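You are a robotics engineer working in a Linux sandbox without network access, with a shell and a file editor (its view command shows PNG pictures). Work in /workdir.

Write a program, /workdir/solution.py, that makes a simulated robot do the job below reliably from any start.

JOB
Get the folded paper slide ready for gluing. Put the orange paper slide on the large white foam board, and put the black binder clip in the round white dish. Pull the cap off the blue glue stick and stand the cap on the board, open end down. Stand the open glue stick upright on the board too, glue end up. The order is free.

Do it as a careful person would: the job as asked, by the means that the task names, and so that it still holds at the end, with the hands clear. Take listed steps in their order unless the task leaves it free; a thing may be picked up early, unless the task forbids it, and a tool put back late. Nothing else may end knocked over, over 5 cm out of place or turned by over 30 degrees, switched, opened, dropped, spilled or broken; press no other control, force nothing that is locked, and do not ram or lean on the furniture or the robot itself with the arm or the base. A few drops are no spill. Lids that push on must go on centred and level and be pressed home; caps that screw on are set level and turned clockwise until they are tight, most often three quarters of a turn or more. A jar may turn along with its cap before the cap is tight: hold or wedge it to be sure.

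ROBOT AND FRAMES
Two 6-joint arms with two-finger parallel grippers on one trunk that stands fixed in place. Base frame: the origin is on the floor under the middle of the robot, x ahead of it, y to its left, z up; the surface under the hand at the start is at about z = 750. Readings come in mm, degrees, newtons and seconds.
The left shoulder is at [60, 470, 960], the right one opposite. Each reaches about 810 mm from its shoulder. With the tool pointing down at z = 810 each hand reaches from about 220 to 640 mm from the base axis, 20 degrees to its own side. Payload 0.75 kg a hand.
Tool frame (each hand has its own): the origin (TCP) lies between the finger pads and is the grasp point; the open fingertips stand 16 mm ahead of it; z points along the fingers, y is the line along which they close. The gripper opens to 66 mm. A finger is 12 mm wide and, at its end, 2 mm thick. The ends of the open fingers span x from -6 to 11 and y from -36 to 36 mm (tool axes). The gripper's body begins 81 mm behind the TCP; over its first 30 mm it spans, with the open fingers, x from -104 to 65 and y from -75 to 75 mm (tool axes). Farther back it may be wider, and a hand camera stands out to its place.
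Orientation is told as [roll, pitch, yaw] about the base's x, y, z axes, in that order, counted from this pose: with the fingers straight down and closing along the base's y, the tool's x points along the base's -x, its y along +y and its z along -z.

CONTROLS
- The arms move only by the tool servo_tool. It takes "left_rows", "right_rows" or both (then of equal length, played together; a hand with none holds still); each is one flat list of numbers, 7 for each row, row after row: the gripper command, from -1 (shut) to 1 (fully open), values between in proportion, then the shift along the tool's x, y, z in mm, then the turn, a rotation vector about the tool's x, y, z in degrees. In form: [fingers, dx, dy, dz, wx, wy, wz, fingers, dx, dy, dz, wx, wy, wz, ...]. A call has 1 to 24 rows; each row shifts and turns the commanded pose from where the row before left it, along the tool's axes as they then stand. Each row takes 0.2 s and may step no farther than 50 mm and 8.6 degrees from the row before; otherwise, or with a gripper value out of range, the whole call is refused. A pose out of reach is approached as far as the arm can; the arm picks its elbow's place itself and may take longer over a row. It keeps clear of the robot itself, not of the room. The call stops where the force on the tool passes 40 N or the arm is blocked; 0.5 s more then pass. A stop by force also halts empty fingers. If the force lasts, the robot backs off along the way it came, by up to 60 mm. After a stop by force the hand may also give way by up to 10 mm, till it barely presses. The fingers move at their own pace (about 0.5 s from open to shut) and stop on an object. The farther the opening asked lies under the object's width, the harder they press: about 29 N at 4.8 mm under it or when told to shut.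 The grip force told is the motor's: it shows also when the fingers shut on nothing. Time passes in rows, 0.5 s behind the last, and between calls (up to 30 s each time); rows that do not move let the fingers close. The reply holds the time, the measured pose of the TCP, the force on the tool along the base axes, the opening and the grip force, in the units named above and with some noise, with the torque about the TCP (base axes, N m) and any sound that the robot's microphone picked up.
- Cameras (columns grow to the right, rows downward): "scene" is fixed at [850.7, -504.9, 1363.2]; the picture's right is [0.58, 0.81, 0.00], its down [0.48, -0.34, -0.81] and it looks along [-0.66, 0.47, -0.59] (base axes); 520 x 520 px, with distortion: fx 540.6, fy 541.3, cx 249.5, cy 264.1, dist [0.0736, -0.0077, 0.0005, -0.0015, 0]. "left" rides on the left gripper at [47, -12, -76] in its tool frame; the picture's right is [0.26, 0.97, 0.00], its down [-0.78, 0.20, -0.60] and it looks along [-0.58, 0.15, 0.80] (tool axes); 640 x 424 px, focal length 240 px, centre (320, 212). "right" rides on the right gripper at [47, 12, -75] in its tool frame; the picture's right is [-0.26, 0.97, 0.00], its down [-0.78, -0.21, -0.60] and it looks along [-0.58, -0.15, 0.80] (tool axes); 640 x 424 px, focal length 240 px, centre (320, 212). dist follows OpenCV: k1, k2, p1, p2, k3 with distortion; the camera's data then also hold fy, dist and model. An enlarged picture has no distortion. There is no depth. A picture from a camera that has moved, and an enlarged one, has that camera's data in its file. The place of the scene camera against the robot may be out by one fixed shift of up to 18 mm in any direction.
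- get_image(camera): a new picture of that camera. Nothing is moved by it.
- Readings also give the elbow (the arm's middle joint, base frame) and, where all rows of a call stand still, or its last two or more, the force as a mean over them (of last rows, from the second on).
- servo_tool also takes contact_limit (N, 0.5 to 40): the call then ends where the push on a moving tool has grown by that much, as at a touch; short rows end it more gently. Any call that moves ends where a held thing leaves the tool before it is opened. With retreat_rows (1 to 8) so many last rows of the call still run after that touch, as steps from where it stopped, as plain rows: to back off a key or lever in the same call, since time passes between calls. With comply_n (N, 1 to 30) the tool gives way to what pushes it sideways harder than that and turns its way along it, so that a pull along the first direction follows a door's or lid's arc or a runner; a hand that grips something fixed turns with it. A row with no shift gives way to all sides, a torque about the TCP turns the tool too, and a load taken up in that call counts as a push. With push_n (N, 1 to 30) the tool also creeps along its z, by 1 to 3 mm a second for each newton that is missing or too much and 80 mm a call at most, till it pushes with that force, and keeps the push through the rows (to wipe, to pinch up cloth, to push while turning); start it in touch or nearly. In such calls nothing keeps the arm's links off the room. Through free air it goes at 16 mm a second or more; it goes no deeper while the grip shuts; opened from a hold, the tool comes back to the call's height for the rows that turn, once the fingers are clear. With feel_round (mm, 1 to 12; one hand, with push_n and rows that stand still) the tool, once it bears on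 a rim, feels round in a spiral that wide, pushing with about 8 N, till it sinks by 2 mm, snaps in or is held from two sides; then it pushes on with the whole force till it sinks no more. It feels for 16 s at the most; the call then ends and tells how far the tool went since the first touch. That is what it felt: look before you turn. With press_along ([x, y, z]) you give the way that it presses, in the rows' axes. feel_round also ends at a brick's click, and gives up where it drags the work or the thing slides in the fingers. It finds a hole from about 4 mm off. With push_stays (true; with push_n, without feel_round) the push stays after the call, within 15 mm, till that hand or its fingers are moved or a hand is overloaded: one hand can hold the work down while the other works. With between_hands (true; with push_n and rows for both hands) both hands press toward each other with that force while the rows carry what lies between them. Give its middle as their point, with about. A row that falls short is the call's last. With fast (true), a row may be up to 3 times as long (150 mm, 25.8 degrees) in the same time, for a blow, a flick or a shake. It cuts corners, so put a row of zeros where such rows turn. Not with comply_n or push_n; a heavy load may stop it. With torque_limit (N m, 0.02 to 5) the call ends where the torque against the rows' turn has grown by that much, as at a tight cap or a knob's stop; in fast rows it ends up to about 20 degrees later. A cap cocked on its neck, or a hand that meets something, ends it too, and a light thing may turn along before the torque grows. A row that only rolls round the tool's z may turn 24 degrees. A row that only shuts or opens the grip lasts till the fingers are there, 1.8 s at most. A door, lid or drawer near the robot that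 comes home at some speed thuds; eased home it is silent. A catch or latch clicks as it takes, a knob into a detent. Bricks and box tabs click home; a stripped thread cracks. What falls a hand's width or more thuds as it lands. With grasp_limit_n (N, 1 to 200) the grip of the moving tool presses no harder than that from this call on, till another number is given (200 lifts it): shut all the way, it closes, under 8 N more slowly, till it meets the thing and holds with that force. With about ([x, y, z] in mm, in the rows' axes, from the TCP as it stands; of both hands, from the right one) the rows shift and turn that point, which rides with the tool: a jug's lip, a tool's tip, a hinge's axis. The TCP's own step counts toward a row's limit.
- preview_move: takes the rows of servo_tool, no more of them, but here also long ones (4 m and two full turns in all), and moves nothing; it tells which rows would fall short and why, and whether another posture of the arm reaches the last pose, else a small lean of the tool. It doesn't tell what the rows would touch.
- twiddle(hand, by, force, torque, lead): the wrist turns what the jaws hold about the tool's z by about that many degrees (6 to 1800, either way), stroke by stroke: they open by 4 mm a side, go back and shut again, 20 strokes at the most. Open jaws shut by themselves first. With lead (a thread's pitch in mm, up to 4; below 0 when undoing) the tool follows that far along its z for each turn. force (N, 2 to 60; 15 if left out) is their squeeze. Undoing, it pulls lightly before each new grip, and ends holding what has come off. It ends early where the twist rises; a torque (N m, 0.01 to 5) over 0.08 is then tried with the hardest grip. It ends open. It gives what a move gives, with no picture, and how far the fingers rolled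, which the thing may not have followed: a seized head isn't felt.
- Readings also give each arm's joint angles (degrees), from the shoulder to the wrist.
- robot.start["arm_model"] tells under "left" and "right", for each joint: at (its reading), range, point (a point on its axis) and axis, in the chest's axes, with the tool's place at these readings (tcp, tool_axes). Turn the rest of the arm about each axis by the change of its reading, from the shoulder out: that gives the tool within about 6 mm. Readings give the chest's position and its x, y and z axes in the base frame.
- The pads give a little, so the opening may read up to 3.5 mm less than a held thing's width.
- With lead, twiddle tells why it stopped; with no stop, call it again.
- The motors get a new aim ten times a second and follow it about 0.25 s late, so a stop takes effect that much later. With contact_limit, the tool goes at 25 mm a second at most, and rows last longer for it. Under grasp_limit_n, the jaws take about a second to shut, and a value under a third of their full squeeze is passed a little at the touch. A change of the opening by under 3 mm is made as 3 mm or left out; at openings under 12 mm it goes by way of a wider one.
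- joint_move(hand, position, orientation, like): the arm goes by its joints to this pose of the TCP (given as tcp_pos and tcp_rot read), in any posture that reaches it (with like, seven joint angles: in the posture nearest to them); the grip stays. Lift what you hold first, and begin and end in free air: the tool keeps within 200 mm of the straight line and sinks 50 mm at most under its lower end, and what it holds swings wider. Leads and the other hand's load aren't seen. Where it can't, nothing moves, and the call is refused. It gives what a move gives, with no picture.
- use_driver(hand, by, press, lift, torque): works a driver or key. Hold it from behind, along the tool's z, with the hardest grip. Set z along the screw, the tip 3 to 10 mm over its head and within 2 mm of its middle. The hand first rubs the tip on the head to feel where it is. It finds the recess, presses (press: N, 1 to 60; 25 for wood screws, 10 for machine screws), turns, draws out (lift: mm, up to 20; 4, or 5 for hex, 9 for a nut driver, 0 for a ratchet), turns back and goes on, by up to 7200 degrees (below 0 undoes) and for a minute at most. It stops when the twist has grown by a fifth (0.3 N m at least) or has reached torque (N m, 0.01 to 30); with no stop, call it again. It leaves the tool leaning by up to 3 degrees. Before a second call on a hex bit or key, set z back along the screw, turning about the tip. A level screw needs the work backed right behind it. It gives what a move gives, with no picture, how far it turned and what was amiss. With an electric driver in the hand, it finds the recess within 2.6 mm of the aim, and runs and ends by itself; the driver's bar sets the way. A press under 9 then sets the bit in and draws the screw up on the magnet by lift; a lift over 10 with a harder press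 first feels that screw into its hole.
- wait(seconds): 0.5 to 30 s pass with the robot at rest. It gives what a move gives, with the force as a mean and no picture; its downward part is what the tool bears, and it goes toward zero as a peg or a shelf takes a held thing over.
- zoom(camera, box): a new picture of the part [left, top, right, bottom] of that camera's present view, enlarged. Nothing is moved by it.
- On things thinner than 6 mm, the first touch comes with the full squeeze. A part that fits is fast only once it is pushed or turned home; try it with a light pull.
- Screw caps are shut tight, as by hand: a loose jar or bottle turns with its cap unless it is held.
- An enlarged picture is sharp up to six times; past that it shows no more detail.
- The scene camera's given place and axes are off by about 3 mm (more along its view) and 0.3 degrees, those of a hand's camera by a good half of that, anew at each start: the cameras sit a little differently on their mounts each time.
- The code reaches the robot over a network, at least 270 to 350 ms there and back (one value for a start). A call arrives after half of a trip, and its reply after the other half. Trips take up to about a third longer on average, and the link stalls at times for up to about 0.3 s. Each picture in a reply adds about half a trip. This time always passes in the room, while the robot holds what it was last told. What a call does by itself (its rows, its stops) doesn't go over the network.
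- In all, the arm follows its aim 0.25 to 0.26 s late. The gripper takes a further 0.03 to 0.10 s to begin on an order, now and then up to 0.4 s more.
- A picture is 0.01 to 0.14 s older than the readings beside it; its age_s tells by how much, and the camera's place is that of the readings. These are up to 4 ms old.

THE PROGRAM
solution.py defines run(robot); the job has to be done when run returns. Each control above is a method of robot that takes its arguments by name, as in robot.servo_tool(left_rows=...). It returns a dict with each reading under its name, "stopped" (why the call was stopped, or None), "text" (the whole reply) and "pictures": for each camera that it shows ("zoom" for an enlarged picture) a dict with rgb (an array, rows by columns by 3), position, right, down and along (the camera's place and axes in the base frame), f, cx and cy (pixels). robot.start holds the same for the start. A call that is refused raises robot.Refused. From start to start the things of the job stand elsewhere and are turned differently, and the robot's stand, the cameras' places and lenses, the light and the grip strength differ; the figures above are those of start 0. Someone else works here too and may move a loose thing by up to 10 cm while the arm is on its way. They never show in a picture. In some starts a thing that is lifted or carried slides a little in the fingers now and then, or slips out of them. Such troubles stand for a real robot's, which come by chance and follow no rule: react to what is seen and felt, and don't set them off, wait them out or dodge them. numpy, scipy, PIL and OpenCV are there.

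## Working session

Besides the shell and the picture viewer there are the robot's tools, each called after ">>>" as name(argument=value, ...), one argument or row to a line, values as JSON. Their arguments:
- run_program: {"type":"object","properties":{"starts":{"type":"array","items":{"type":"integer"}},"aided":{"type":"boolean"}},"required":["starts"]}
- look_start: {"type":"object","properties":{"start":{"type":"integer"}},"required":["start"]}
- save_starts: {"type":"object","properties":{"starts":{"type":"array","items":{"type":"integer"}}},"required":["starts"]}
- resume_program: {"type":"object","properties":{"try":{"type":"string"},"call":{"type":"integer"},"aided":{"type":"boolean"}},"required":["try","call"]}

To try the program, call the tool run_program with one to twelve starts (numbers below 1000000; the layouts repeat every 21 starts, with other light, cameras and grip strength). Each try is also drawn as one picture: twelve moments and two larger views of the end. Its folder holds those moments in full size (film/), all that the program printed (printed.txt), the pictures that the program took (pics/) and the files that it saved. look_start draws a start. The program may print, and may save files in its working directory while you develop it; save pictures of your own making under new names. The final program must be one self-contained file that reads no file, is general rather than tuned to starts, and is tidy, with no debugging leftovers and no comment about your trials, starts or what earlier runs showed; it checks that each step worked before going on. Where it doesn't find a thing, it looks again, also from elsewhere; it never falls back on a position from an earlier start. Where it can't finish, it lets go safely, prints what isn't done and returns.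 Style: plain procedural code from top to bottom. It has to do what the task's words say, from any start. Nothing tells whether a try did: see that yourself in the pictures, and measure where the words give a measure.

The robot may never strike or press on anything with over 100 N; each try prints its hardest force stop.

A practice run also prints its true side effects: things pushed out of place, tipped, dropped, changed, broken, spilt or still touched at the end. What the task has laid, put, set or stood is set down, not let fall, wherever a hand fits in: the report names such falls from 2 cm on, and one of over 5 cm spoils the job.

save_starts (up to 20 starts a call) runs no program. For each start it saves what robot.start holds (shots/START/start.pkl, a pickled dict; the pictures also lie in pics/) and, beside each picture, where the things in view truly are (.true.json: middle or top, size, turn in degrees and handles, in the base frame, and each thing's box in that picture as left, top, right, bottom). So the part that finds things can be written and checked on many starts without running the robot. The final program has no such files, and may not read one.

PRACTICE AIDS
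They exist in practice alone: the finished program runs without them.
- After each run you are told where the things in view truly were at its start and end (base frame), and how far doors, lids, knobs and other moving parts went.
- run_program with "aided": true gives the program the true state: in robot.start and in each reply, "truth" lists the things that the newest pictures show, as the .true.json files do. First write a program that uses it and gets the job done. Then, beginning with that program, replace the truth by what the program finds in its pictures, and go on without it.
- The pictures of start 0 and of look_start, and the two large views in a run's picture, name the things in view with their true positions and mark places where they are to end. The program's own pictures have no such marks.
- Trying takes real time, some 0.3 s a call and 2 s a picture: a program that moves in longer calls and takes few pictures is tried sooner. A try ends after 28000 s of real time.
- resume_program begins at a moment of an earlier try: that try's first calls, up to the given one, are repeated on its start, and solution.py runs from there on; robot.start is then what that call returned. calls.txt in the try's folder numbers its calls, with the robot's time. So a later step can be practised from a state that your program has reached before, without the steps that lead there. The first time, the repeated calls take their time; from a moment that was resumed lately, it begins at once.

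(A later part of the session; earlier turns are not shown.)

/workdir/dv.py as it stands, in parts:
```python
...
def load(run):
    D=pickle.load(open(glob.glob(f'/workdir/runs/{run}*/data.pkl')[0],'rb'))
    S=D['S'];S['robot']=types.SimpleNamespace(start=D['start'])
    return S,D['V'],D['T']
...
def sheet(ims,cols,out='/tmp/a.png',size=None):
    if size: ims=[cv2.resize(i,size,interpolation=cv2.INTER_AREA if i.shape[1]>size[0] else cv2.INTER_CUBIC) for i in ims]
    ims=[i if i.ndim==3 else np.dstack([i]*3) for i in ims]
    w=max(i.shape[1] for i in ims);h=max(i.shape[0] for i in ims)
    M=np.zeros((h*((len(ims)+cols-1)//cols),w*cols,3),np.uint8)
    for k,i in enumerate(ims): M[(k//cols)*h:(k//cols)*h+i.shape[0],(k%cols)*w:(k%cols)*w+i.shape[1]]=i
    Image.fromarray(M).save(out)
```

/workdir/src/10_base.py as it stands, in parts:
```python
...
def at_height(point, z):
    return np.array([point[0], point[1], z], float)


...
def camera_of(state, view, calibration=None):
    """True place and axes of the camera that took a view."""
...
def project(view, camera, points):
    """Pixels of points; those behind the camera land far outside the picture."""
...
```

```bash
cd /workdir && ls && cat src/10_base.py
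```

```text
an1.py
an2.py
an3.py
an4.py
an5.py
cal0.pkl
devlib.py
dv.py
mont.py
pics
reach.py
reg0.pkl
runs
shots
solution.py
src
start0
t1.py
tab.py
v1.py
v2.py
v3.py
v4.py
v5.py
v6.py
vis.py
"""Get the folded paper slide ready for gluing.

The hands' true poses are found by matching the table's grain in the hand cameras against a map of it
from the scene camera. Things are found by colour and measured by fitting their outlines.
Units are millimetres and degrees; places are in the base frame.
"""
import cv2
import numpy as np
from scipy.optimize import least_squares
from scipy.spatial.transform import Rotation

DEBUG=False
HANDS = ("left", "right")
TABLE = 750.0
UP = np.array([0.0, 0.0, 1.0])
FINGERS_DOWN = np.diag([-1.0, 1.0, -1.0])
JOINTS = [0, 1, 3, 4, 5, 6]         # the third joint of the readings does not move
WIDE = 66.0                         # full opening
TIP = 16.0                          # fingertips ahead of the TCP
HAND_LENGTH = 200.0                 # wrist to TCP
REACH = 592.0                       # shoulder to wrist, short of a stretched arm
CLEAR = TABLE + 135.0               # TCP height that passes over all things

# Calibration vector: scene camera shift and turn, then for each arm its joint offsets, the sag of four
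# joints, and a shift and turn of the tool.
SCENE_PART = slice(0, 6)
ARM_PART = {"left": slice(6, 22), "right": slice(22, 38)}
NO_ERROR = np.zeros(16)
ARM_SPREAD = [2, 1, 1, 3, 2, 4] + [1] * 4 + [2] * 3 + [0.3] * 3
CALIBRATION_SPREAD = np.array([12] * 3 + [0.35] * 3 + ARM_SPREAD * 2, float)
ARM_DRIFT = np.array([0] * 10 + [0.5] * 3 + [0.08] * 3)
MAP_BOX = (130, 800, -540, 540)     # x and y range of the table's map, one pixel a millimetre


class Failed(Exception):
    """A step did not work out."""


# ---------------------------------------------------------------- geometry and kinematics

def turn(vector):
    """Rotation matrix of a rotation vector."""
    return cv2.Rodrigues(np.radians(np.asarray(vector, float)))[0]


def turn_between(a, b):
    """Rotation vector, in base axes, that takes the axes a to the axes b."""
    return Rotation.from_matrix(b @ a.T).as_rotvec(degrees=True)


def attitude(heading, tilt=0.0, lean=0.0):
    """Tool axes: the fingers point down, tilted toward the heading and leaning to its left."""
    return turn([0, 0, heading]) @ turn([lean, 0, 0]) @ turn([0, -tilt, 0]) @ FINGERS_DOWN


def level(heading):
    return np.array([np.cos(np.radians(heading)), np.sin(np.radians(heading)), 0.0])


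def heading_of(vector):
    return np.degrees(np.arctan2(vector[1], vector[0]))


def wrap(angle, period=360.0):
    return (angle + period / 2) % period - period / 2


def at_height(point, z):
    return np.array([point[0], point[1], z], float)


def apart(a, b):
    """Distance on the table."""
    return float(np.hypot(a[0] - b[0], a[1] - b[1]))


def chain(arm, q):
    """TCP, tool axes and Jacobian (per radian) of the ideal arm."""
    rot, shift, axes, points = np.eye(3), np.zeros(3), [], []
    for axis, point, angle in zip(arm["axis"], arm["point"], q - arm["zero"]):
        axes.append(rot @ axis)
        points.append(rot @ point + shift)
        step = turn(axis * angle)
        shift = shift + rot @ (point - step @ point)
        rot = rot @ step
    tcp = rot @ arm["tcp"] + shift
    return tcp, rot @ arm["axes"], np.vstack([np.cross(axes, tcp - np.array(points)).T, np.transpose(axes)])


def forward(arm, q, error=NO_ERROR):
    """TCP, tool axes and Jacobian at the read joint angles q, for an arm with the given errors."""
    tcp, axes, jacobian = chain(arm, q)
    if not error.any():
        return tcp, axes, jacobian
    bent = q + error[:6]
    bent[1:5] += error[6:10] * jacobian[2, 1:5] / 500
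    tcp, axes, jacobian = chain(arm, bent)
    return tcp + axes @ error[10:13], axes @ turn(error[13:]), jacobian


def inverse(arm, tcp, axes, seed, error=NO_ERROR):
    """Joint angles near the seed for a tool pose, or None."""
    q, weight = np.array(seed, float), np.array([1, 1, 1, 200, 200, 200.0])
    for _ in range(40):
        p, r, jacobian = forward(arm, q, error)
        miss = weight * np.r_[tcp - p, np.radians(turn_between(r, axes))]
        if np.abs(miss).max() < 0.02:
            return q
        a = jacobian * weight[:, None]
        step = np.linalg.solve(a.T @ a + 4 * np.eye(6), a.T @ miss)
        q += np.degrees(step * min(1.0, 0.3 / np.abs(step).max()))
    return None


def new_arm(start, hand):
    model, chest = start["arm_model"][hand], np.array(start["chest position"], float)
    axis = np.array(model["axis"], float)[JOINTS]
    arm = {"axis": axis / np.linalg.norm(axis, axis=1)[:, None],
           "point": np.array(model["point"], float)[JOINTS] + chest,
           "zero": np.array(model["at"], float)[JOINTS],
           "range": np.array(model["range"], float)[JOINTS],
           "tcp": np.array(model["tcp"], float) + chest,
           "axes": Rotation.from_matrix(np.transpose(model["tool_axes"])).as_matrix(),
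           "play": np.zeros((2, 6)), "opening": WIDE, "matches": 0}
    arm["shoulder"] = arm["point"][1]
    tcp, axes = read_pose(start, hand)
    picture = start["pictures"][hand]
    arm["camera_place"] = axes.T @ (picture["position"] - tcp)
    arm["camera_axes"] = axes.T @ camera_axes(picture)
    arm["camera_shift"] = np.zeros(3)
    arm["q"] = inverse(arm, tcp, axes, arm["zero"])
    arm["aim"] = arm["q"].copy()
    return arm


def read_pose(reply, hand):
    rot = Rotation.from_euler("xyz", reply[hand + "_tcp_rot"], degrees=True).as_matrix()
    return np.array(reply[hand + "_tcp_pos"], float), rot @ FINGERS_DOWN


def new_state(robot):
    """All that the program knows: the robot's readings, its calibration and where the things are."""
    state = {"robot": robot, "now": robot.start, "calibration": np.zeros(38),
             "covariance": np.diag(CALIBRATION_SPREAD ** 2), "places": {}}
    for hand in HANDS:
        state[hand] = new_arm(robot.start, hand)
    return state


def error_of(state, hand):
    return state["calibration"][ARM_PART[hand]]


def pose_of(state, hand):
    """Where the hand truly is."""
    return forward(state[hand], state[hand]["q"], error_of(state, hand))[:2]


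def posture_for(state, hand, tcp, axes):
    """Joint angles for a true tool pose, clear of the joints' limits and of a straight wrist, or None."""
    arm = state[hand]
    wrist = tcp - HAND_LENGTH * axes[:, 2]
    if not 200 < np.linalg.norm(wrist - arm["shoulder"]) < REACH:
        return None
    side = arm["axis"][0][2]
    swing = heading_of(wrist - arm["shoulder"])
    heading = heading_of(np.cross(axes[:, 1], UP))
    q = np.array([side * swing, 35, 80, 0, 65, side * wrap(swing - heading)])
    upright = attitude(heading)
    for share in (0.0, 0.4, 0.7, 1.0):
        between = turn(share * turn_between(upright, axes)) @ upright
        q = inverse(arm, wrist + HAND_LENGTH * between[:, 2], between, q, error_of(state, hand))
        if q is None:
            return None
    inside = np.all(q > arm["range"][:, 0] + 6) and np.all(q < arm["range"][:, 1] - 6)
    return q if inside and q[4] > 14 else None


# ---------------------------------------------------------------- moving

def take_readings(state, reply):
    state["now"] = reply
    for hand in HANDS:
        seed = np.array(reply[hand + "_joint angles"], float)[JOINTS]
        q = inverse(state[hand], *read_pose(reply, hand), seed)
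        state[hand]["q"] = seed if q is None else q


def play_of(arm, q):
    """By how much each joint's aim has to lead it, backward and forward, to overcome its friction."""
    tcp, axes, _ = chain(arm, q)
    lever = apart(tcp - HAND_LENGTH * axes[:, 2], arm["shoulder"])
    usual = np.array([[-0.2, 0.65 - 0.0048 * lever, -0.45, -0.25, -0.3, -0.25], [0.2, 0.72, 0.45, 0.25, 0.3, 0.25]])
    return usual + arm["play"]


def rows_through(arm, aims):
    """Rows that take the commanded pose through these joint aims."""
    rows, (tcp, axes, _) = [], chain(arm, arm["aim"])
    for aim in aims:
        goal, goal_axes, _ = chain(arm, aim)
        shift, spin = goal - tcp, turn_between(axes, goal_axes)
        count = int(max(np.linalg.norm(shift) / 48, np.linalg.norm(spin) / 8.3)) + 1
        for _ in range(count):
            rows.append([2 * arm["opening"] / WIDE - 1, *(axes.T @ shift / count), *(axes.T @ spin / count)])
            axes = turn(spin / count) @ axes
        tcp = goal
    return rows


def send(state, hand, aims, **options):
    """Command the joint aims one after the other. Tells whether the arm was neither stopped nor fell short."""
    arm = state[hand]
    rows = rows_through(arm, aims)
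    for first in range(0, len(rows), 24):
        flat = [float(value) for row in rows[first:first + 24] for value in row]
        reply = state["robot"].servo_tool(**{hand + "_rows": flat}, **options)
        take_readings(state, reply)
        if reply["stopped"] or any("out of reach" in key for key in reply):
            print("%s hand stopped: %s" % (hand, reply["stopped"] or "out of reach"))
            arm["aim"] = arm["q"].copy()
            return False
    arm["aim"] = np.array(aims[-1])
    return True


def follow(state, hand, path, learn=True):
    """Move through joint postures, each joint's aim leading it by its play."""
    arm = state[hand]
    lead, way, last, aims = arm["aim"] - arm["q"], np.zeros(6), arm["q"], []
    for q in path:
        moving = np.abs(q - last) > [0.03, 0.035, 0.06, 0.15, 0.12, 0.2]
        way = np.where(moving, np.sign(q - last), way)
        last = np.where(moving, q, last)
        play = play_of(arm, q)
        aims.append(last + np.where(way > 0, play[1], np.where(way < 0, play[0], lead)))
    if not send(state, hand, aims + aims[-1:]):
        raise Failed("the %s hand could not finish a move" % hand)
    if learn:
        surprise = np.clip(last - arm["q"], -0.6, 0.6) * (way != 0)
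        arm["play"] += surprise * np.array([np.where(way < 0, 0.55, 0.25), np.where(way > 0, 0.55, 0.25)])


def line(state, hand, tcp, axes=None, step=20.0, learn=True):
    """Move the TCP along a straight line, by so many millimetres a row."""
    arm = state[hand]
    start, start_axes = pose_of(state, hand)
    spin = np.zeros(3) if axes is None else turn_between(start_axes, axes)
    count = int(max(np.linalg.norm(tcp - start) / step, np.linalg.norm(spin) / (step / 4))) + 1
    q, path = arm["q"], []
    for share in np.arange(1, count + 1) / count:
        q = inverse(arm, start + share * (tcp - start), turn(share * spin) @ start_axes, q, error_of(state, hand))
        if q is None:
            raise Failed("a place is out of the %s hand's reach" % hand)
        path.append(q)
    follow(state, hand, path, learn)


def settle(state, hand, tcp, axes, within=1.2, tries=6):
    """Work off what the joints' friction leaves of a move. Returns the remaining distance."""
    arm = state[hand]
    for _ in range(tries):
        here, here_axes, jacobian = forward(arm, arm["q"], error_of(state, hand))
        if np.linalg.norm(turn_between(here_axes, axes)) > 1.3 or np.linalg.norm(tcp - here) > 8:
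            line(state, hand, tcp, axes)
        elif np.linalg.norm(tcp - here) > within:
            change = np.degrees(np.linalg.solve(jacobian[:3, :3], tcp - here))
            follow(state, hand, [arm["q"] + np.r_[change, 0, 0, 0]])
        else:
            break
    return np.linalg.norm(tcp - pose_of(state, hand)[0])


def travel(state, hand, tcp, axes):
    """Go to a far pose: up, across above all things, and down."""
    arm, error = state[hand], error_of(state, hand)
    here, here_axes = pose_of(state, hand)
    if here[2] < CLEAR - 10:
        line(state, hand, at_height(here, CLEAR), here_axes, step=30)
    above = at_height(tcp, max(tcp[2], CLEAR))
    goal = posture_for(state, hand, above, axes)
    if goal is None:
        raise Failed("a place is out of the %s hand's reach" % hand)
    start, path = arm["q"], []
    count = int(np.max(np.abs(goal - start) / [4, 4, 5, 7, 7, 7])) + 1
    for share in np.arange(1, count + 1) / count:
        q = start + share * (goal - start)
        p, r, _ = forward(arm, q, error)
        if p[2] < CLEAR - 10:
            raised = inverse(arm, at_height(p, CLEAR - 10), r, q, error)
            q = q if raised is None else raised
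        path.append(q)
    follow(state, hand, path)
    if tcp[2] < above[2]:
        line(state, hand, tcp, axes)


def grip(state, hand, opening, force=200.0):
    """Open or shut the fingers with the arm at rest. Returns the opening that they come to."""
    arm = state[hand]
    arm["opening"] = opening
    send(state, hand, [arm["aim"]] * 3, grasp_limit_n=force)
    return state["now"][hand + "_opening"]


# ---------------------------------------------------------------- cameras

def camera_axes(picture):
    return Rotation.from_matrix(np.column_stack([picture["right"], picture["down"], picture["along"]])).as_matrix()


def camera_of(state, view, calibration=None):
    """True place and axes of the camera that took a view."""
    calibration = state["calibration"] if calibration is None else calibration
    if view["camera"] == "scene":
        error = calibration[SCENE_PART]
        return view["position"] + error[:3], turn(error[3:]) @ camera_axes(view)
    arm = state[view["camera"]]
    tcp, axes, _ = forward(arm, view["q"], calibration[ARM_PART[view["camera"]]])
    return tcp + axes @ (arm["camera_place"] + arm["camera_shift"]), axes @ arm["camera_axes"]


def project(view, camera, points):
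    """Pixels of points; those behind the camera land far outside the picture."""
    local = (np.asarray(points) - camera[0]) @ camera[1]
    depth = np.maximum(local[..., 2], 1.0)
    x, y = local[..., 0] / depth, local[..., 1] / depth
    if "dist" in view:
        k1, k2, p1, p2, k3 = view["dist"]
        r = np.minimum(x * x + y * y, 2.0)
        gain = 1 + r * (k1 + r * (k2 + r * k3))
        x, y = x * gain + 2 * p1 * x * y + p2 * (r + 2 * x * x), y * gain + p1 * (r + 2 * y * y) + 2 * p2 * x * y
    pixels = np.stack([view["cx"] + view["f"] * x, view["cy"] + view.get("fy", view["f"]) * y], -1)
    return np.where(local[..., 2:] > 1, np.clip(pixels, -2e4, 2e4), -2e4)


def rays_of(view, camera, pixels):
    pixels = np.asarray(pixels, float).reshape(-1, 1, 2)
    matrix = np.array([[view["f"], 0, view["cx"]], [0, view.get("fy", view["f"]), view["cy"]], [0, 0, 1]])
    flat = cv2.undistortPoints(pixels, matrix, np.array(view.get("dist", [0.0] * 5), float))[:, 0]
    return np.c_[flat, np.ones(len(flat))] @ camera[1].T


def meet_level(origin, rays, z=TABLE):
    """Where rays meet a level plane; those that never do land far away."""
    return origin + rays * ((z - origin[2]) / np.minimum(rays[..., 2:], -1e-3))


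def as_view(state, camera, picture):
    """A picture with its camera's name and, for a hand's camera, the arm's posture."""
    view = dict(picture, camera=camera)
    if camera != "scene":
        arm = state[camera]
        axes = camera_axes(picture) @ arm["camera_axes"].T
        q = inverse(arm, picture["position"] - axes @ arm["camera_place"], axes, arm["q"])
        arm["q"] = view["q"] = arm["q"] if q is None else q
        view["opening"] = state["now"][camera + "_opening"]
    return view


def snap(state, camera):
    return as_view(state, camera, state["robot"].get_image(camera=camera)["pictures"][camera])


def zoom(state, camera, box):
    reply = state["robot"].zoom(camera=camera, box=[int(round(value)) for value in box])
    return as_view(state, camera, reply["pictures"]["zoom"])


# ---------------------------------------------------------------- calibration on the table's grain

def table_grid(box):
    x, y = np.meshgrid(np.arange(box[0], box[1]), np.arange(box[2], box[3]), indexing="ij")
    return np.stack([x, y, np.full(x.shape, TABLE)], -1).astype(np.float32)


def grain_of(view, camera, points):
    """The table's fine pattern at a grid of points, scaled to even contrast; zero where no table shows."""
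    pixels = project(view, camera, points).astype(np.float32)
    image = cv2.remap(view["rgb"], pixels[..., 0], pixels[..., 1], cv2.INTER_LINEAR)
    hue, saturation, value = cv2.split(cv2.cvtColor(cv2.GaussianBlur(image, (0, 0), 1), cv2.COLOR_RGB2HSV))
    wood = (hue > 4) & (hue < 30) & (saturation > 25) & (saturation < 140) & (value > 45)
    wood = cv2.erode(wood.astype(np.uint8), np.ones((7, 7), np.uint8)).astype(np.float32)
    grey = np.log(cv2.cvtColor(image, cv2.COLOR_RGB2GRAY).astype(np.float32) + 5)

    def blur(values, width):
        return cv2.GaussianBlur(values * wood, (0, 0), width) / (cv2.GaussianBlur(wood, (0, 0), width) + 1e-4)

    fine = blur(grey, 0.8) - blur(grey, 2.5)
    return wood * fine / np.sqrt(blur(fine * fine, 6) + 1e-6)


def map_table(state):
    """Map the table's grain from enlarged scene pictures, by the scene camera's given place."""
    scene = state["robot"].start["pictures"]["scene"]
    given = (scene["position"], camera_axes(scene))
    size = scene["rgb"].shape[0]
    work = project(scene, given, table_grid((230, 660, -400, 420))[::10, ::10]).reshape(-1, 2)
    work = work[np.all((work > 0) & (work < size), axis=1)]
    side, grid = size * 0.3, table_grid(MAP_BOX)
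    low, high = work.min(0), work.max(0)
    corners = [np.linspace(a, max(a, b - side), int(np.ceil((b - a) / side))) for a, b in zip(low, high)]
    total, count = np.zeros(grid.shape[:2], np.float32), np.zeros(grid.shape[:2], np.float32)
    for left in np.minimum(corners[0], size - side):
        for top in np.minimum(corners[1], size - side):
            if np.all((work > [left, top]) & (work < [left + side, top + side]), axis=1).sum() > 100:
                grain = grain_of(zoom(state, "scene", [left, top, left + side, top + side]), given, grid)
                total += grain
                count += grain != 0
    state["map"] = total / np.maximum(count, 1)


def map_to_table(state, points, calibration):
    """Where points of the map truly lie."""
    given, error = state["robot"].start["pictures"]["scene"]["position"], calibration[SCENE_PART]
    return meet_level(given + error[:3], (points - given) @ turn(error[3:]).T)


def match_grain(state, view, calibration, search):
    """Pixels of a hand's view and the points of the map that show the same grain."""
    half, table_map = 16, state["map"]
    camera = camera_of(state, view, calibration)
    grid = table_grid(MAP_BOX)
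    points = map_to_table(state, grid, calibration)
    grain = grain_of(view, camera, points)
    coarseness = np.sum((points - camera[0]) ** 2, axis=-1) / (camera[0][2] - TABLE) / view["f"]
    seen, found, edge = [], [], half + search;scs=[]
    for i in range(edge, grain.shape[0] - edge, 14):
        for j in range(edge, grain.shape[1] - edge, 14):
            if coarseness[i, j] > 2.2 or grain[i, j] == 0:
                continue
            patch, around = grain[i - half:i + half, j - half:j + half], table_map[i - edge:i + edge, j - edge:j + edge]
            if np.mean(patch != 0) < 0.85 or np.mean(around != 0) < 0.4:
                continue
            score = cv2.matchTemplate(around, patch, cv2.TM_CCORR) / patch.size
            a, b = np.unravel_index(score.argmax(), score.shape)
            if 0 < a < 2 * search and 0 < b < 2 * search and score[a, b] > 0.25:
                fine = [(s[2] - s[0]) / (4 * s[1] - 2 * s[0] - 2 * s[2] + 1e-9)
                        for s in (score[a - 1:a + 2, b], score[a, b - 1:b + 2])]
                seen.append(points[i, j]);scs.append(score[a,b])
                found.append(grid[i, j] + [a + fine[0] - search, b + fine[1] - search, 0])
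    if len(seen) < 12:
        return None
    seen, found = np.array(seen), np.array(found)
    agree = cv2.findHomography(seen[:, :2], found[:, :2], cv2.RANSAC, 2.0, maxIters=5000)[1]
    if DEBUG: print('      ',search,len(seen),agree.sum(),np.percentile(scs,[10,50,90]))
    if agree is None or agree.sum() < max(12, 0.4 * len(seen)):
        return None
    agree = agree.ravel() > 0
    return project(view, camera, seen[agree]), found[agree]


def calibrate(state, view):
    """Update the calibration from a hand's view (an iterated Kalman step). Tells whether the grain matched."""
    prior, covariance = state["calibration"], state["covariance"].copy()
    part = ARM_PART[view["camera"]]
    covariance[part, part] += np.diag(ARM_DRIFT ** 2)
    root = np.linalg.cholesky(covariance)
    calibration = prior
    for search in (45 if state[view["camera"]]["matches"] < 3 else 22, 4):
        match = match_grain(state, view, calibration, search)
        if match is None:
            return False
        pixels, points = match
        weight = 2 * min(1.0, np.sqrt(30 / len(points)))

        def misses(scaled):
            guess = prior + root @ scaled
            camera = camera_of(state, view, guess)
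            gap = meet_level(camera[0], rays_of(view, camera, pixels)) - map_to_table(state, points, guess)
            return np.r_[weight * gap[:, :2].ravel(), scaled]

        fit = least_squares(misses, np.linalg.solve(root, calibration - prior), method="lm", x_scale=1.0)
        calibration = prior + root @ fit.x
    if DEBUG: print('      chi',np.sum(fit.x ** 2),np.sqrt(np.mean((fit.fun[:-38]/weight)**2)))
    if np.sum(fit.x ** 2) > 80:
        return False
    state[view["camera"]]["matches"] += 1
    state["calibration"] = calibration
    state["covariance"] = root @ np.linalg.inv(fit.jac.T @ fit.jac) @ root.T
    return True


def look(state, hand):
    """A new view from a hand's camera, which also serves the calibration."""
    view = snap(state, hand)
    view["matched"] = calibrate(state, view)
    return view
```

```bash
cd /workdir && cat src/dev_collect.py dv.py mont.py && ls runs runs/007_start3 && cat shots/3/pics/000_scene.true.json
```

```text
import pickle, time
def run(robot):
    S=new_state(robot);T={}
    for t in robot.start['truth']: T.setdefault(t['name'],{}).update(t)
    V=[]
    def shot(h,tag):
        t=time.time();v=look(S,h);V.append(dict(v,tag=tag,cal=S['calibration'].copy()))
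        if not v['matched']: print(tag,h,'unmatched')
        return v
    t=time.time();map_table(S);print('map',time.time()-t)
    V.append(dict(as_view(S,'scene',robot.start['pictures']['scene']),tag='scene0'))
    for h in HANDS:
        v=as_view(S,h,robot.start['pictures'][h]);ok=calibrate(S,v);V.append(dict(v,tag='start',matched=ok));print(h,ok)
    park={'left':([280,440,1000],-10),'right':([280,-440,1000],10)}
    def home(h): travel(S,h,np.array(park[h][0],float),attitude(park[h][1]));shot(h,'park')
    def hover(h,tag,p,heads,back,tilts=(0,10,20,30,40)):
        for t in tilts:
            for a in heads:
                R=attitude(a,t);P=np.array(p,float)-back*R[:,2]
                if posture_for(S,h,P,R) is not None and posture_for(S,h,at_height(P,max(P[2],CLEAR)),R) is not None:
                    travel(S,h,P,R);e=settle(S,h,P,R);e>1.2 and print('settle %.1f'%e);return shot(h,tag)
    home('right')
    b=np.array(T['foam base board']['centre']);s=np.array(T['paper slide']['centre']);c=np.array(T['glue stick cap']['centre'])
    hover('left','board',[b[0]-30,b[1]+20,960],[0],0)
    hover('left','board',[b[0],b[1]+60,900],[-90],0)
    hover('left','boardlow',[b[0],b[1]+40,830],[-90],0)
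    for o in (44,22,0,66):
        grip(S,'left',o);V.append(dict(snap(S,'left'),tag='fingers'))
    hover('left','slide',s,[-22],125)
    hover('left','slide',s,[-22],65)
    hover('left','slide',s,[-80,-70],75)
    hover('left','stick',c,[-90,-80],110,[45])
    hover('left','stick',c,[-90,-80],55,[45])
    home('left')
    V.append(dict(snap(S,'scene'),tag='scene1'))
    if 'binder clip' in T:
        k=T['binder clip'];heads=sorted([wrap(k['yaw']),wrap(k['yaw']+180)],key=lambda a:abs(a-45))+[45]
        hover('right','clip',k['centre'],heads,125);hover('right','clip',k['centre'],heads,60)
    hover('right','dish',T['ramekin']['centre'],[45],150);hover('right','dish',T['ramekin']['centre'],[45],90)
    hover('right','stick',c,[70],90,[0,10])
    hover('right','stick',c,[90],90,[50])
    np.set_printoptions(precision=2,suppress=True,linewidth=200)
    print(S['calibration'][:6])
    start={k:v for k,v in robot.start.items()}
    pickle.dump(dict(V=V,T=T,start=start,S={k:v for k,v in S.items() if k!='robot'}),open('data.pkl','wb'))
import glob,pickle,types,time,sys
from PIL import Image
for f in sorted(glob.glob('/workdir/src/[0-9]*.py')): exec(compile(open(f).read(),f,'exec'))
np.set_printoptions(precision=2,suppress=True,linewidth=220)
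def load(run):
    D=pickle.load(open(glob.glob(f'/workdir/runs/{run}*/data.pkl')[0],'rb'))
    S=D['S'];S['robot']=types.SimpleNamespace(start=D['start'])
    return S,D['V'],D['T']
def reset(S):
    S['calibration']=np.zeros(38);S['covariance']=np.diag(CALIBRATION_SPREAD**2)
def sheet(ims,cols,out='/tmp/a.png',size=None):
    if size: ims=[cv2.resize(i,size,interpolation=cv2.INTER_AREA if i.shape[1]>size[0] else cv2.INTER_CUBIC) for i in ims]
    ims=[i if i.ndim==3 else np.dstack([i]*3) for i in ims]
    w=max(i.shape[1] for i in ims);h=max(i.shape[0] for i in ims)
    M=np.zeros((h*((len(ims)+cols-1)//cols),w*cols,3),np.uint8)
    for k,i in enumerate(ims): M[(k//cols)*h:(k//cols)*h+i.shape[0],(k%cols)*w:(k%cols)*w+i.shape[1]]=i
    Image.fromarray(M).save(out)
import sys
from PIL import Image
def mont(files,out,cols=3,scale=1.0):
    ims=[Image.open(f).convert('RGB') for f in files]
    ims=[i.resize((int(i.width*scale),int(i.height*scale)),Image.LANCZOS) for i in ims]
    w=max(i.width for i in ims);h=max(i.height for i in ims)
    rows=(len(ims)+cols-1)//cols
    M=Image.new('RGB',(w*cols,h*rows))
    for k,i in enumerate(ims): M.paste(i,((k%cols)*w,(k//cols)*h))
    M.save(out)
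if __name__=='__main__':
    mont(sys.argv[4:],sys.argv[1],int(sys.argv[2]),float(sys.argv[3]))
runs:
002_start0
003_start0
004_start0
005_start1
006_start0
007_start1
007_start13
007_start14
007_start16
007_start3
007_start9

runs/007_start3:
calls.txt
data.pkl
film
film.png
pics
printed.txt
solution.py
{"time_s": 0.0, "things": [{"name": "paper slide", "centre": [506.0, 113.0, 761.0], "corners": [[561.0, 105.0, 757.0], [450.0, 158.0, 758.0], [435.0, 123.0, 758.0], [550.0, 79.0, 757.0]], "top_z": 776.0, "own_corners": [[450.0, 158.0, 758.0], [435.0, 123.0, 758.0], [544.0, 82.0, 750.0], [555.0, 107.0, 750.0]], "lies_open": 0.75, "box": [112, 205, 157, 271]}, {"name": "foam base board", "top": [320.0, 250.0, 755.0], "size": [230.0, 160.0], "yaw": -90.0}, {"name": "binder clip", "centre": [504.0, 51.0, 758.0], "size": [19.0, 32.0, 13.0], "yaw": 115.0, "tilt": 0, "foot_top_z": [751.0, 764.0], "box": [151, 211, 173, 222]}, {"name": "ramekin", "centre": [426.0, -148.0, 773.0], "size": [90.0, 88.0, 46.0], "yaw": 105.0, "tilt": 0, "foot_top_z": [750.0, 796.0], "box": [250, 138, 303, 193]}, {"name": "glue stick", "centre": [380.0, 20.0, 791.0], "size": [20.0, 20.0, 58.0], "yaw": -90.0, "tilt": 0, "foot_top_z": [762.0, 820.0], "box": [220, 223, 235, 246]}, {"name": "glue stick cap", "centre": [380.0, 20.0, 822.0], "size": [21.0, 21.0, 23.0], "yaw": -90.0, "tilt": 0, "foot_top_z": [810.0, 833.0], "box": [220, 206, 234, 226]}, {"name": "foam base board", "centre": [320.0, 250.0, 752.0], "size": [240.0, 170.0, 5.0], "yaw": -90.0, "tilt": 0, "foot_top_z": [750.0, 755.0], "box": [62, 277, 248, 469]}, {"name": "blue glue stick knob", "centre": [380.0, 20.0, 756.0], "handles": [[380.0, 20.0, 756.0]], "moves": "turns", "axis": [0.0, 0.0, 1.0], "pivot": [380.0, 20.0, 750.0], "now": -0.0,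 "shut_open": [0.0, 720.0], "box": [221, 241, 235, 250]}, {"name": "paper pool", "centre": [619.0, 335.0, 767.0], "size": [173.0, 143.0, 34.0], "yaw": -80.0, "tilt": 0, "foot_top_z": [750.0, 784.0]}, {"name": "black binder clip upper wire", "centre": [501.0, 57.0, 766.0], "handles": [[498.0, 64.0, 773.0]], "moves": "turns", "axis": [0.91, 0.42, 0.0], "pivot": [508.0, 43.0, 753.0], "now": -0.0, "shut_open": [0.0, 160.0]}, {"name": "black binder clip lower wire", "centre": [499.0, 62.0, 751.0], "handles": [[495.0, 71.0, 751.0]], "moves": "turns", "axis": [-0.91, -0.42, 0.0], "pivot": [508.0, 43.0, 751.0], "now": -0.0, "shut_open": [0.0, 160.0]}, {"name": "black binder clip jaw", "centre": [505.0, 49.0, 758.0], "moves": "turns", "axis": [-0.91, -0.42, 0.0], "pivot": [502.0, 55.0, 764.0], "now": -0.0, "shut_open": [0.0, 38.0], "box": [151, 208, 172, 215]}, {"name": "craft paper sheet", "centre": [512.0, 535.0, 750.0], "corners": [[621.0, 603.0, 750.0], [411.0, 614.0, 750.0], [403.0, 467.0, 750.0], [613.0, 455.0, 750.0]], "top_z": 751.0, "own_corners": [[411.0, 614.0, 750.0], [403.0, 467.0, 750.0], [613.0, 455.0, 750.0], [621.0, 603.0, 750.0]], "lies_open": 1.0}, {"name": "paper swim ring", "centre": [543.0, -52.0, 750.0], "corners": [[559.0, -52.0, 750.0], [543.0, -36.0, 750.0], [529.0, -46.0, 750.0], [543.0, -67.0, 750.0]], "top_z": 750.0, "own_corners": [[532.0, -41.0, 750.0], [532.0, -63.0, 750.0], [554.0, -63.0, 750.0], [554.0, -41.0, 750.0]], "lies_open": 1.0, "box": [181, 164, 198, 178]}, {"name": "coloured pencil", "centre": [711.0, 151.0, 753.0], "size": [150.0, 7.0, 6.0], "yaw": 3.0, "tilt": 0, "foot_top_z": [750.0, 756.0], "box": [9, 164, 67, 207]}, {"name": "paper air bed", "centre": [546.0, -48.0, 750.0], "corners": [[566.0, -51.0, 750.0], [560.0, -33.0, 750.0],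 [528.0, -46.0, 750.0], [533.0, -61.0, 750.0]], "top_z": 750.0, "own_corners": [[530.0, -43.0, 750.0], [536.0, -62.0, 750.0], [566.0, -51.0, 750.0], [560.0, -33.0, 750.0]], "lies_open": 1.0, "box": [176, 165, 195, 178]}]}
```

```bash
cd /workdir && cat > /tmp/t.py <<'E'
exec(open('dv.py').read())
S,V,T=load('007_start3')
print([(i,v['tag'],v['camera']) for i,v in enumerate(V)])
sheet([v['rgb'] for v in V if v['tag'] in('fingers','slide','stick','clip','dish','boardlow')][:16],4,'/tmp/a.png',(480,318))
E
python3 /tmp/t.py
```

```text
[(0, 'scene0', 'scene'), (1, 'start', 'left'), (2, 'start', 'right'), (3, 'park', 'right'), (4, 'board', 'left'), (5, 'board', 'left'), (6, 'boardlow', 'left'), (7, 'fingers', 'left'), (8, 'fingers', 'left'), (9, 'fingers', 'left'), (10, 'fingers', 'left'), (11, 'slide', 'left'), (12, 'slide', 'left'), (13, 'slide', 'left'), (14, 'stick', 'left'), (15, 'stick', 'left'), (16, 'park', 'left'), (17, 'scene1', 'scene'), (18, 'clip', 'right'), (19, 'clip', 'right'), (20, 'dish', 'right'), (21, 'dish', 'right'), (22, 'stick', 'right'), (23, 'stick', 'right')]
```

View /tmp/a.png

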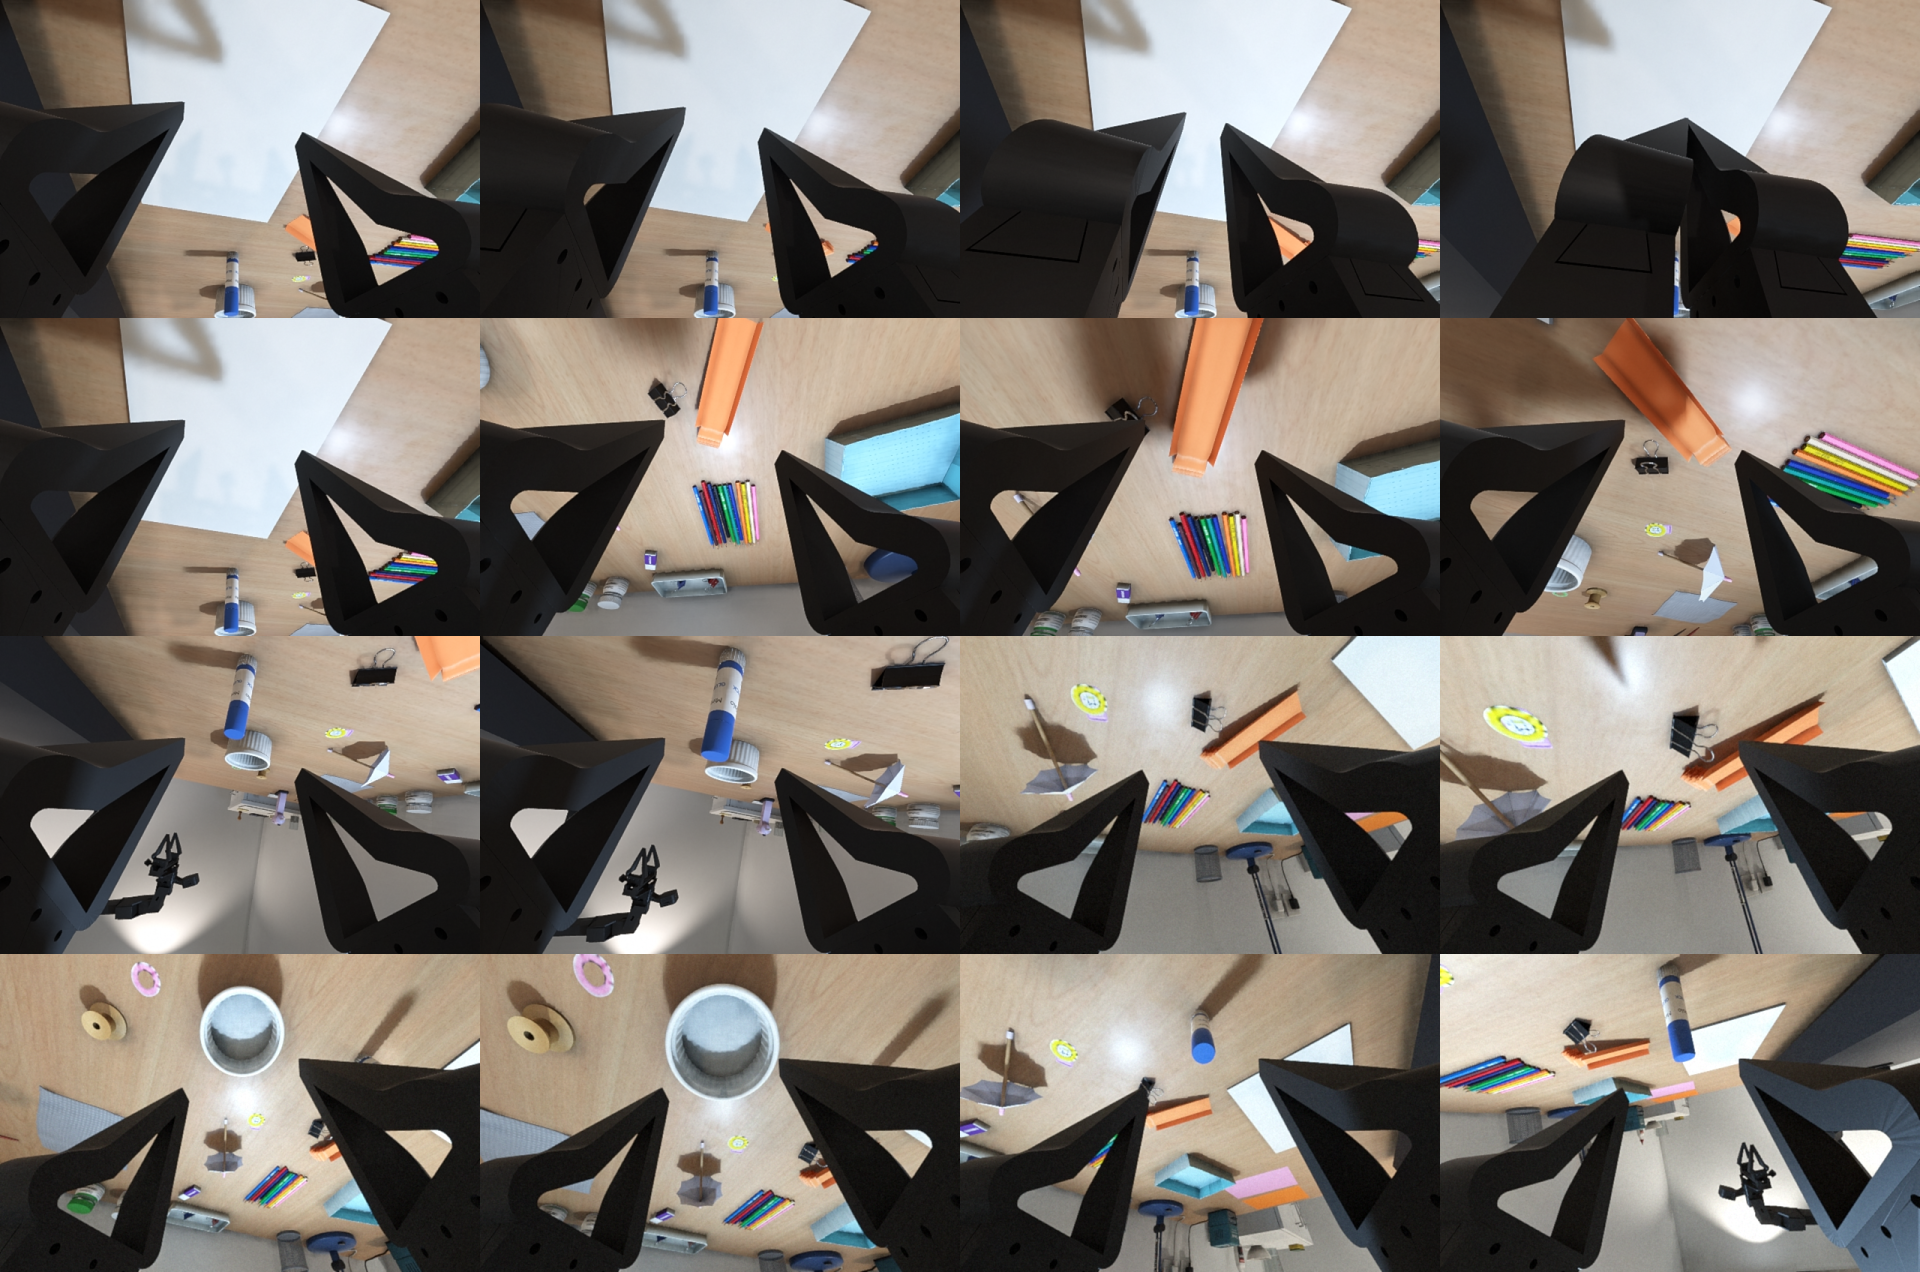

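View /workdir/start0/pics/000_scene.png

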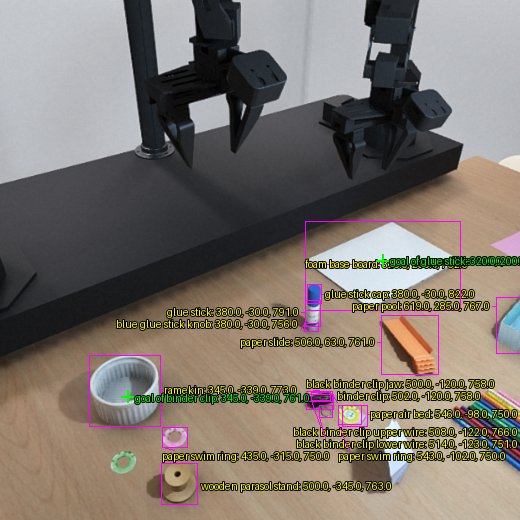

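```bash
cd /workdir && cat > /tmp/t.py <<'E'
exec(open('dv.py').read())
ims=[]
for run in ['007_start1','007_start3','007_start9','007_start13','007_start14','007_start16']:
    S,V,T=load(run)
    c=np.array(T['glue stick cap']['centre'])
    for v in V:
        if v['tag']=='stick':
            cam=camera_of(S,v,v['cal'])
            ctr=project(v,cam,at_height(c,795))
            k=4;half=60
            M=np.array([[k,0,-(ctr[0]-half/1.5)*k],[0,k,-(ctr[1]-half-15)*k]])
            im=cv2.warpAffine(v['rgb'],M,(320,600),flags=cv2.INTER_CUBIC)
            a=np.radians(np.arange(0,360,12))
            for z,r in((750,10),(810,10.5),(833,10.5)):
                P=np.c_[c[0]+r*np.cos(a),c[1]+r*np.sin(a),np.full(len(a),z)]
                px=project(v,cam,P)@M[:,:2].T+M[:,2]
                for p in px: cv2.circle(im,tuple(np.int32(p)),1,(255,0,0),-1)
            ims.append(im)
sheet(ims[:24],12,'/tmp/a.png',(160,300))
sheet(ims[:12],6,'/tmp/a.png')
E
python3 /tmp/t.py
```

```text
(no output)
```

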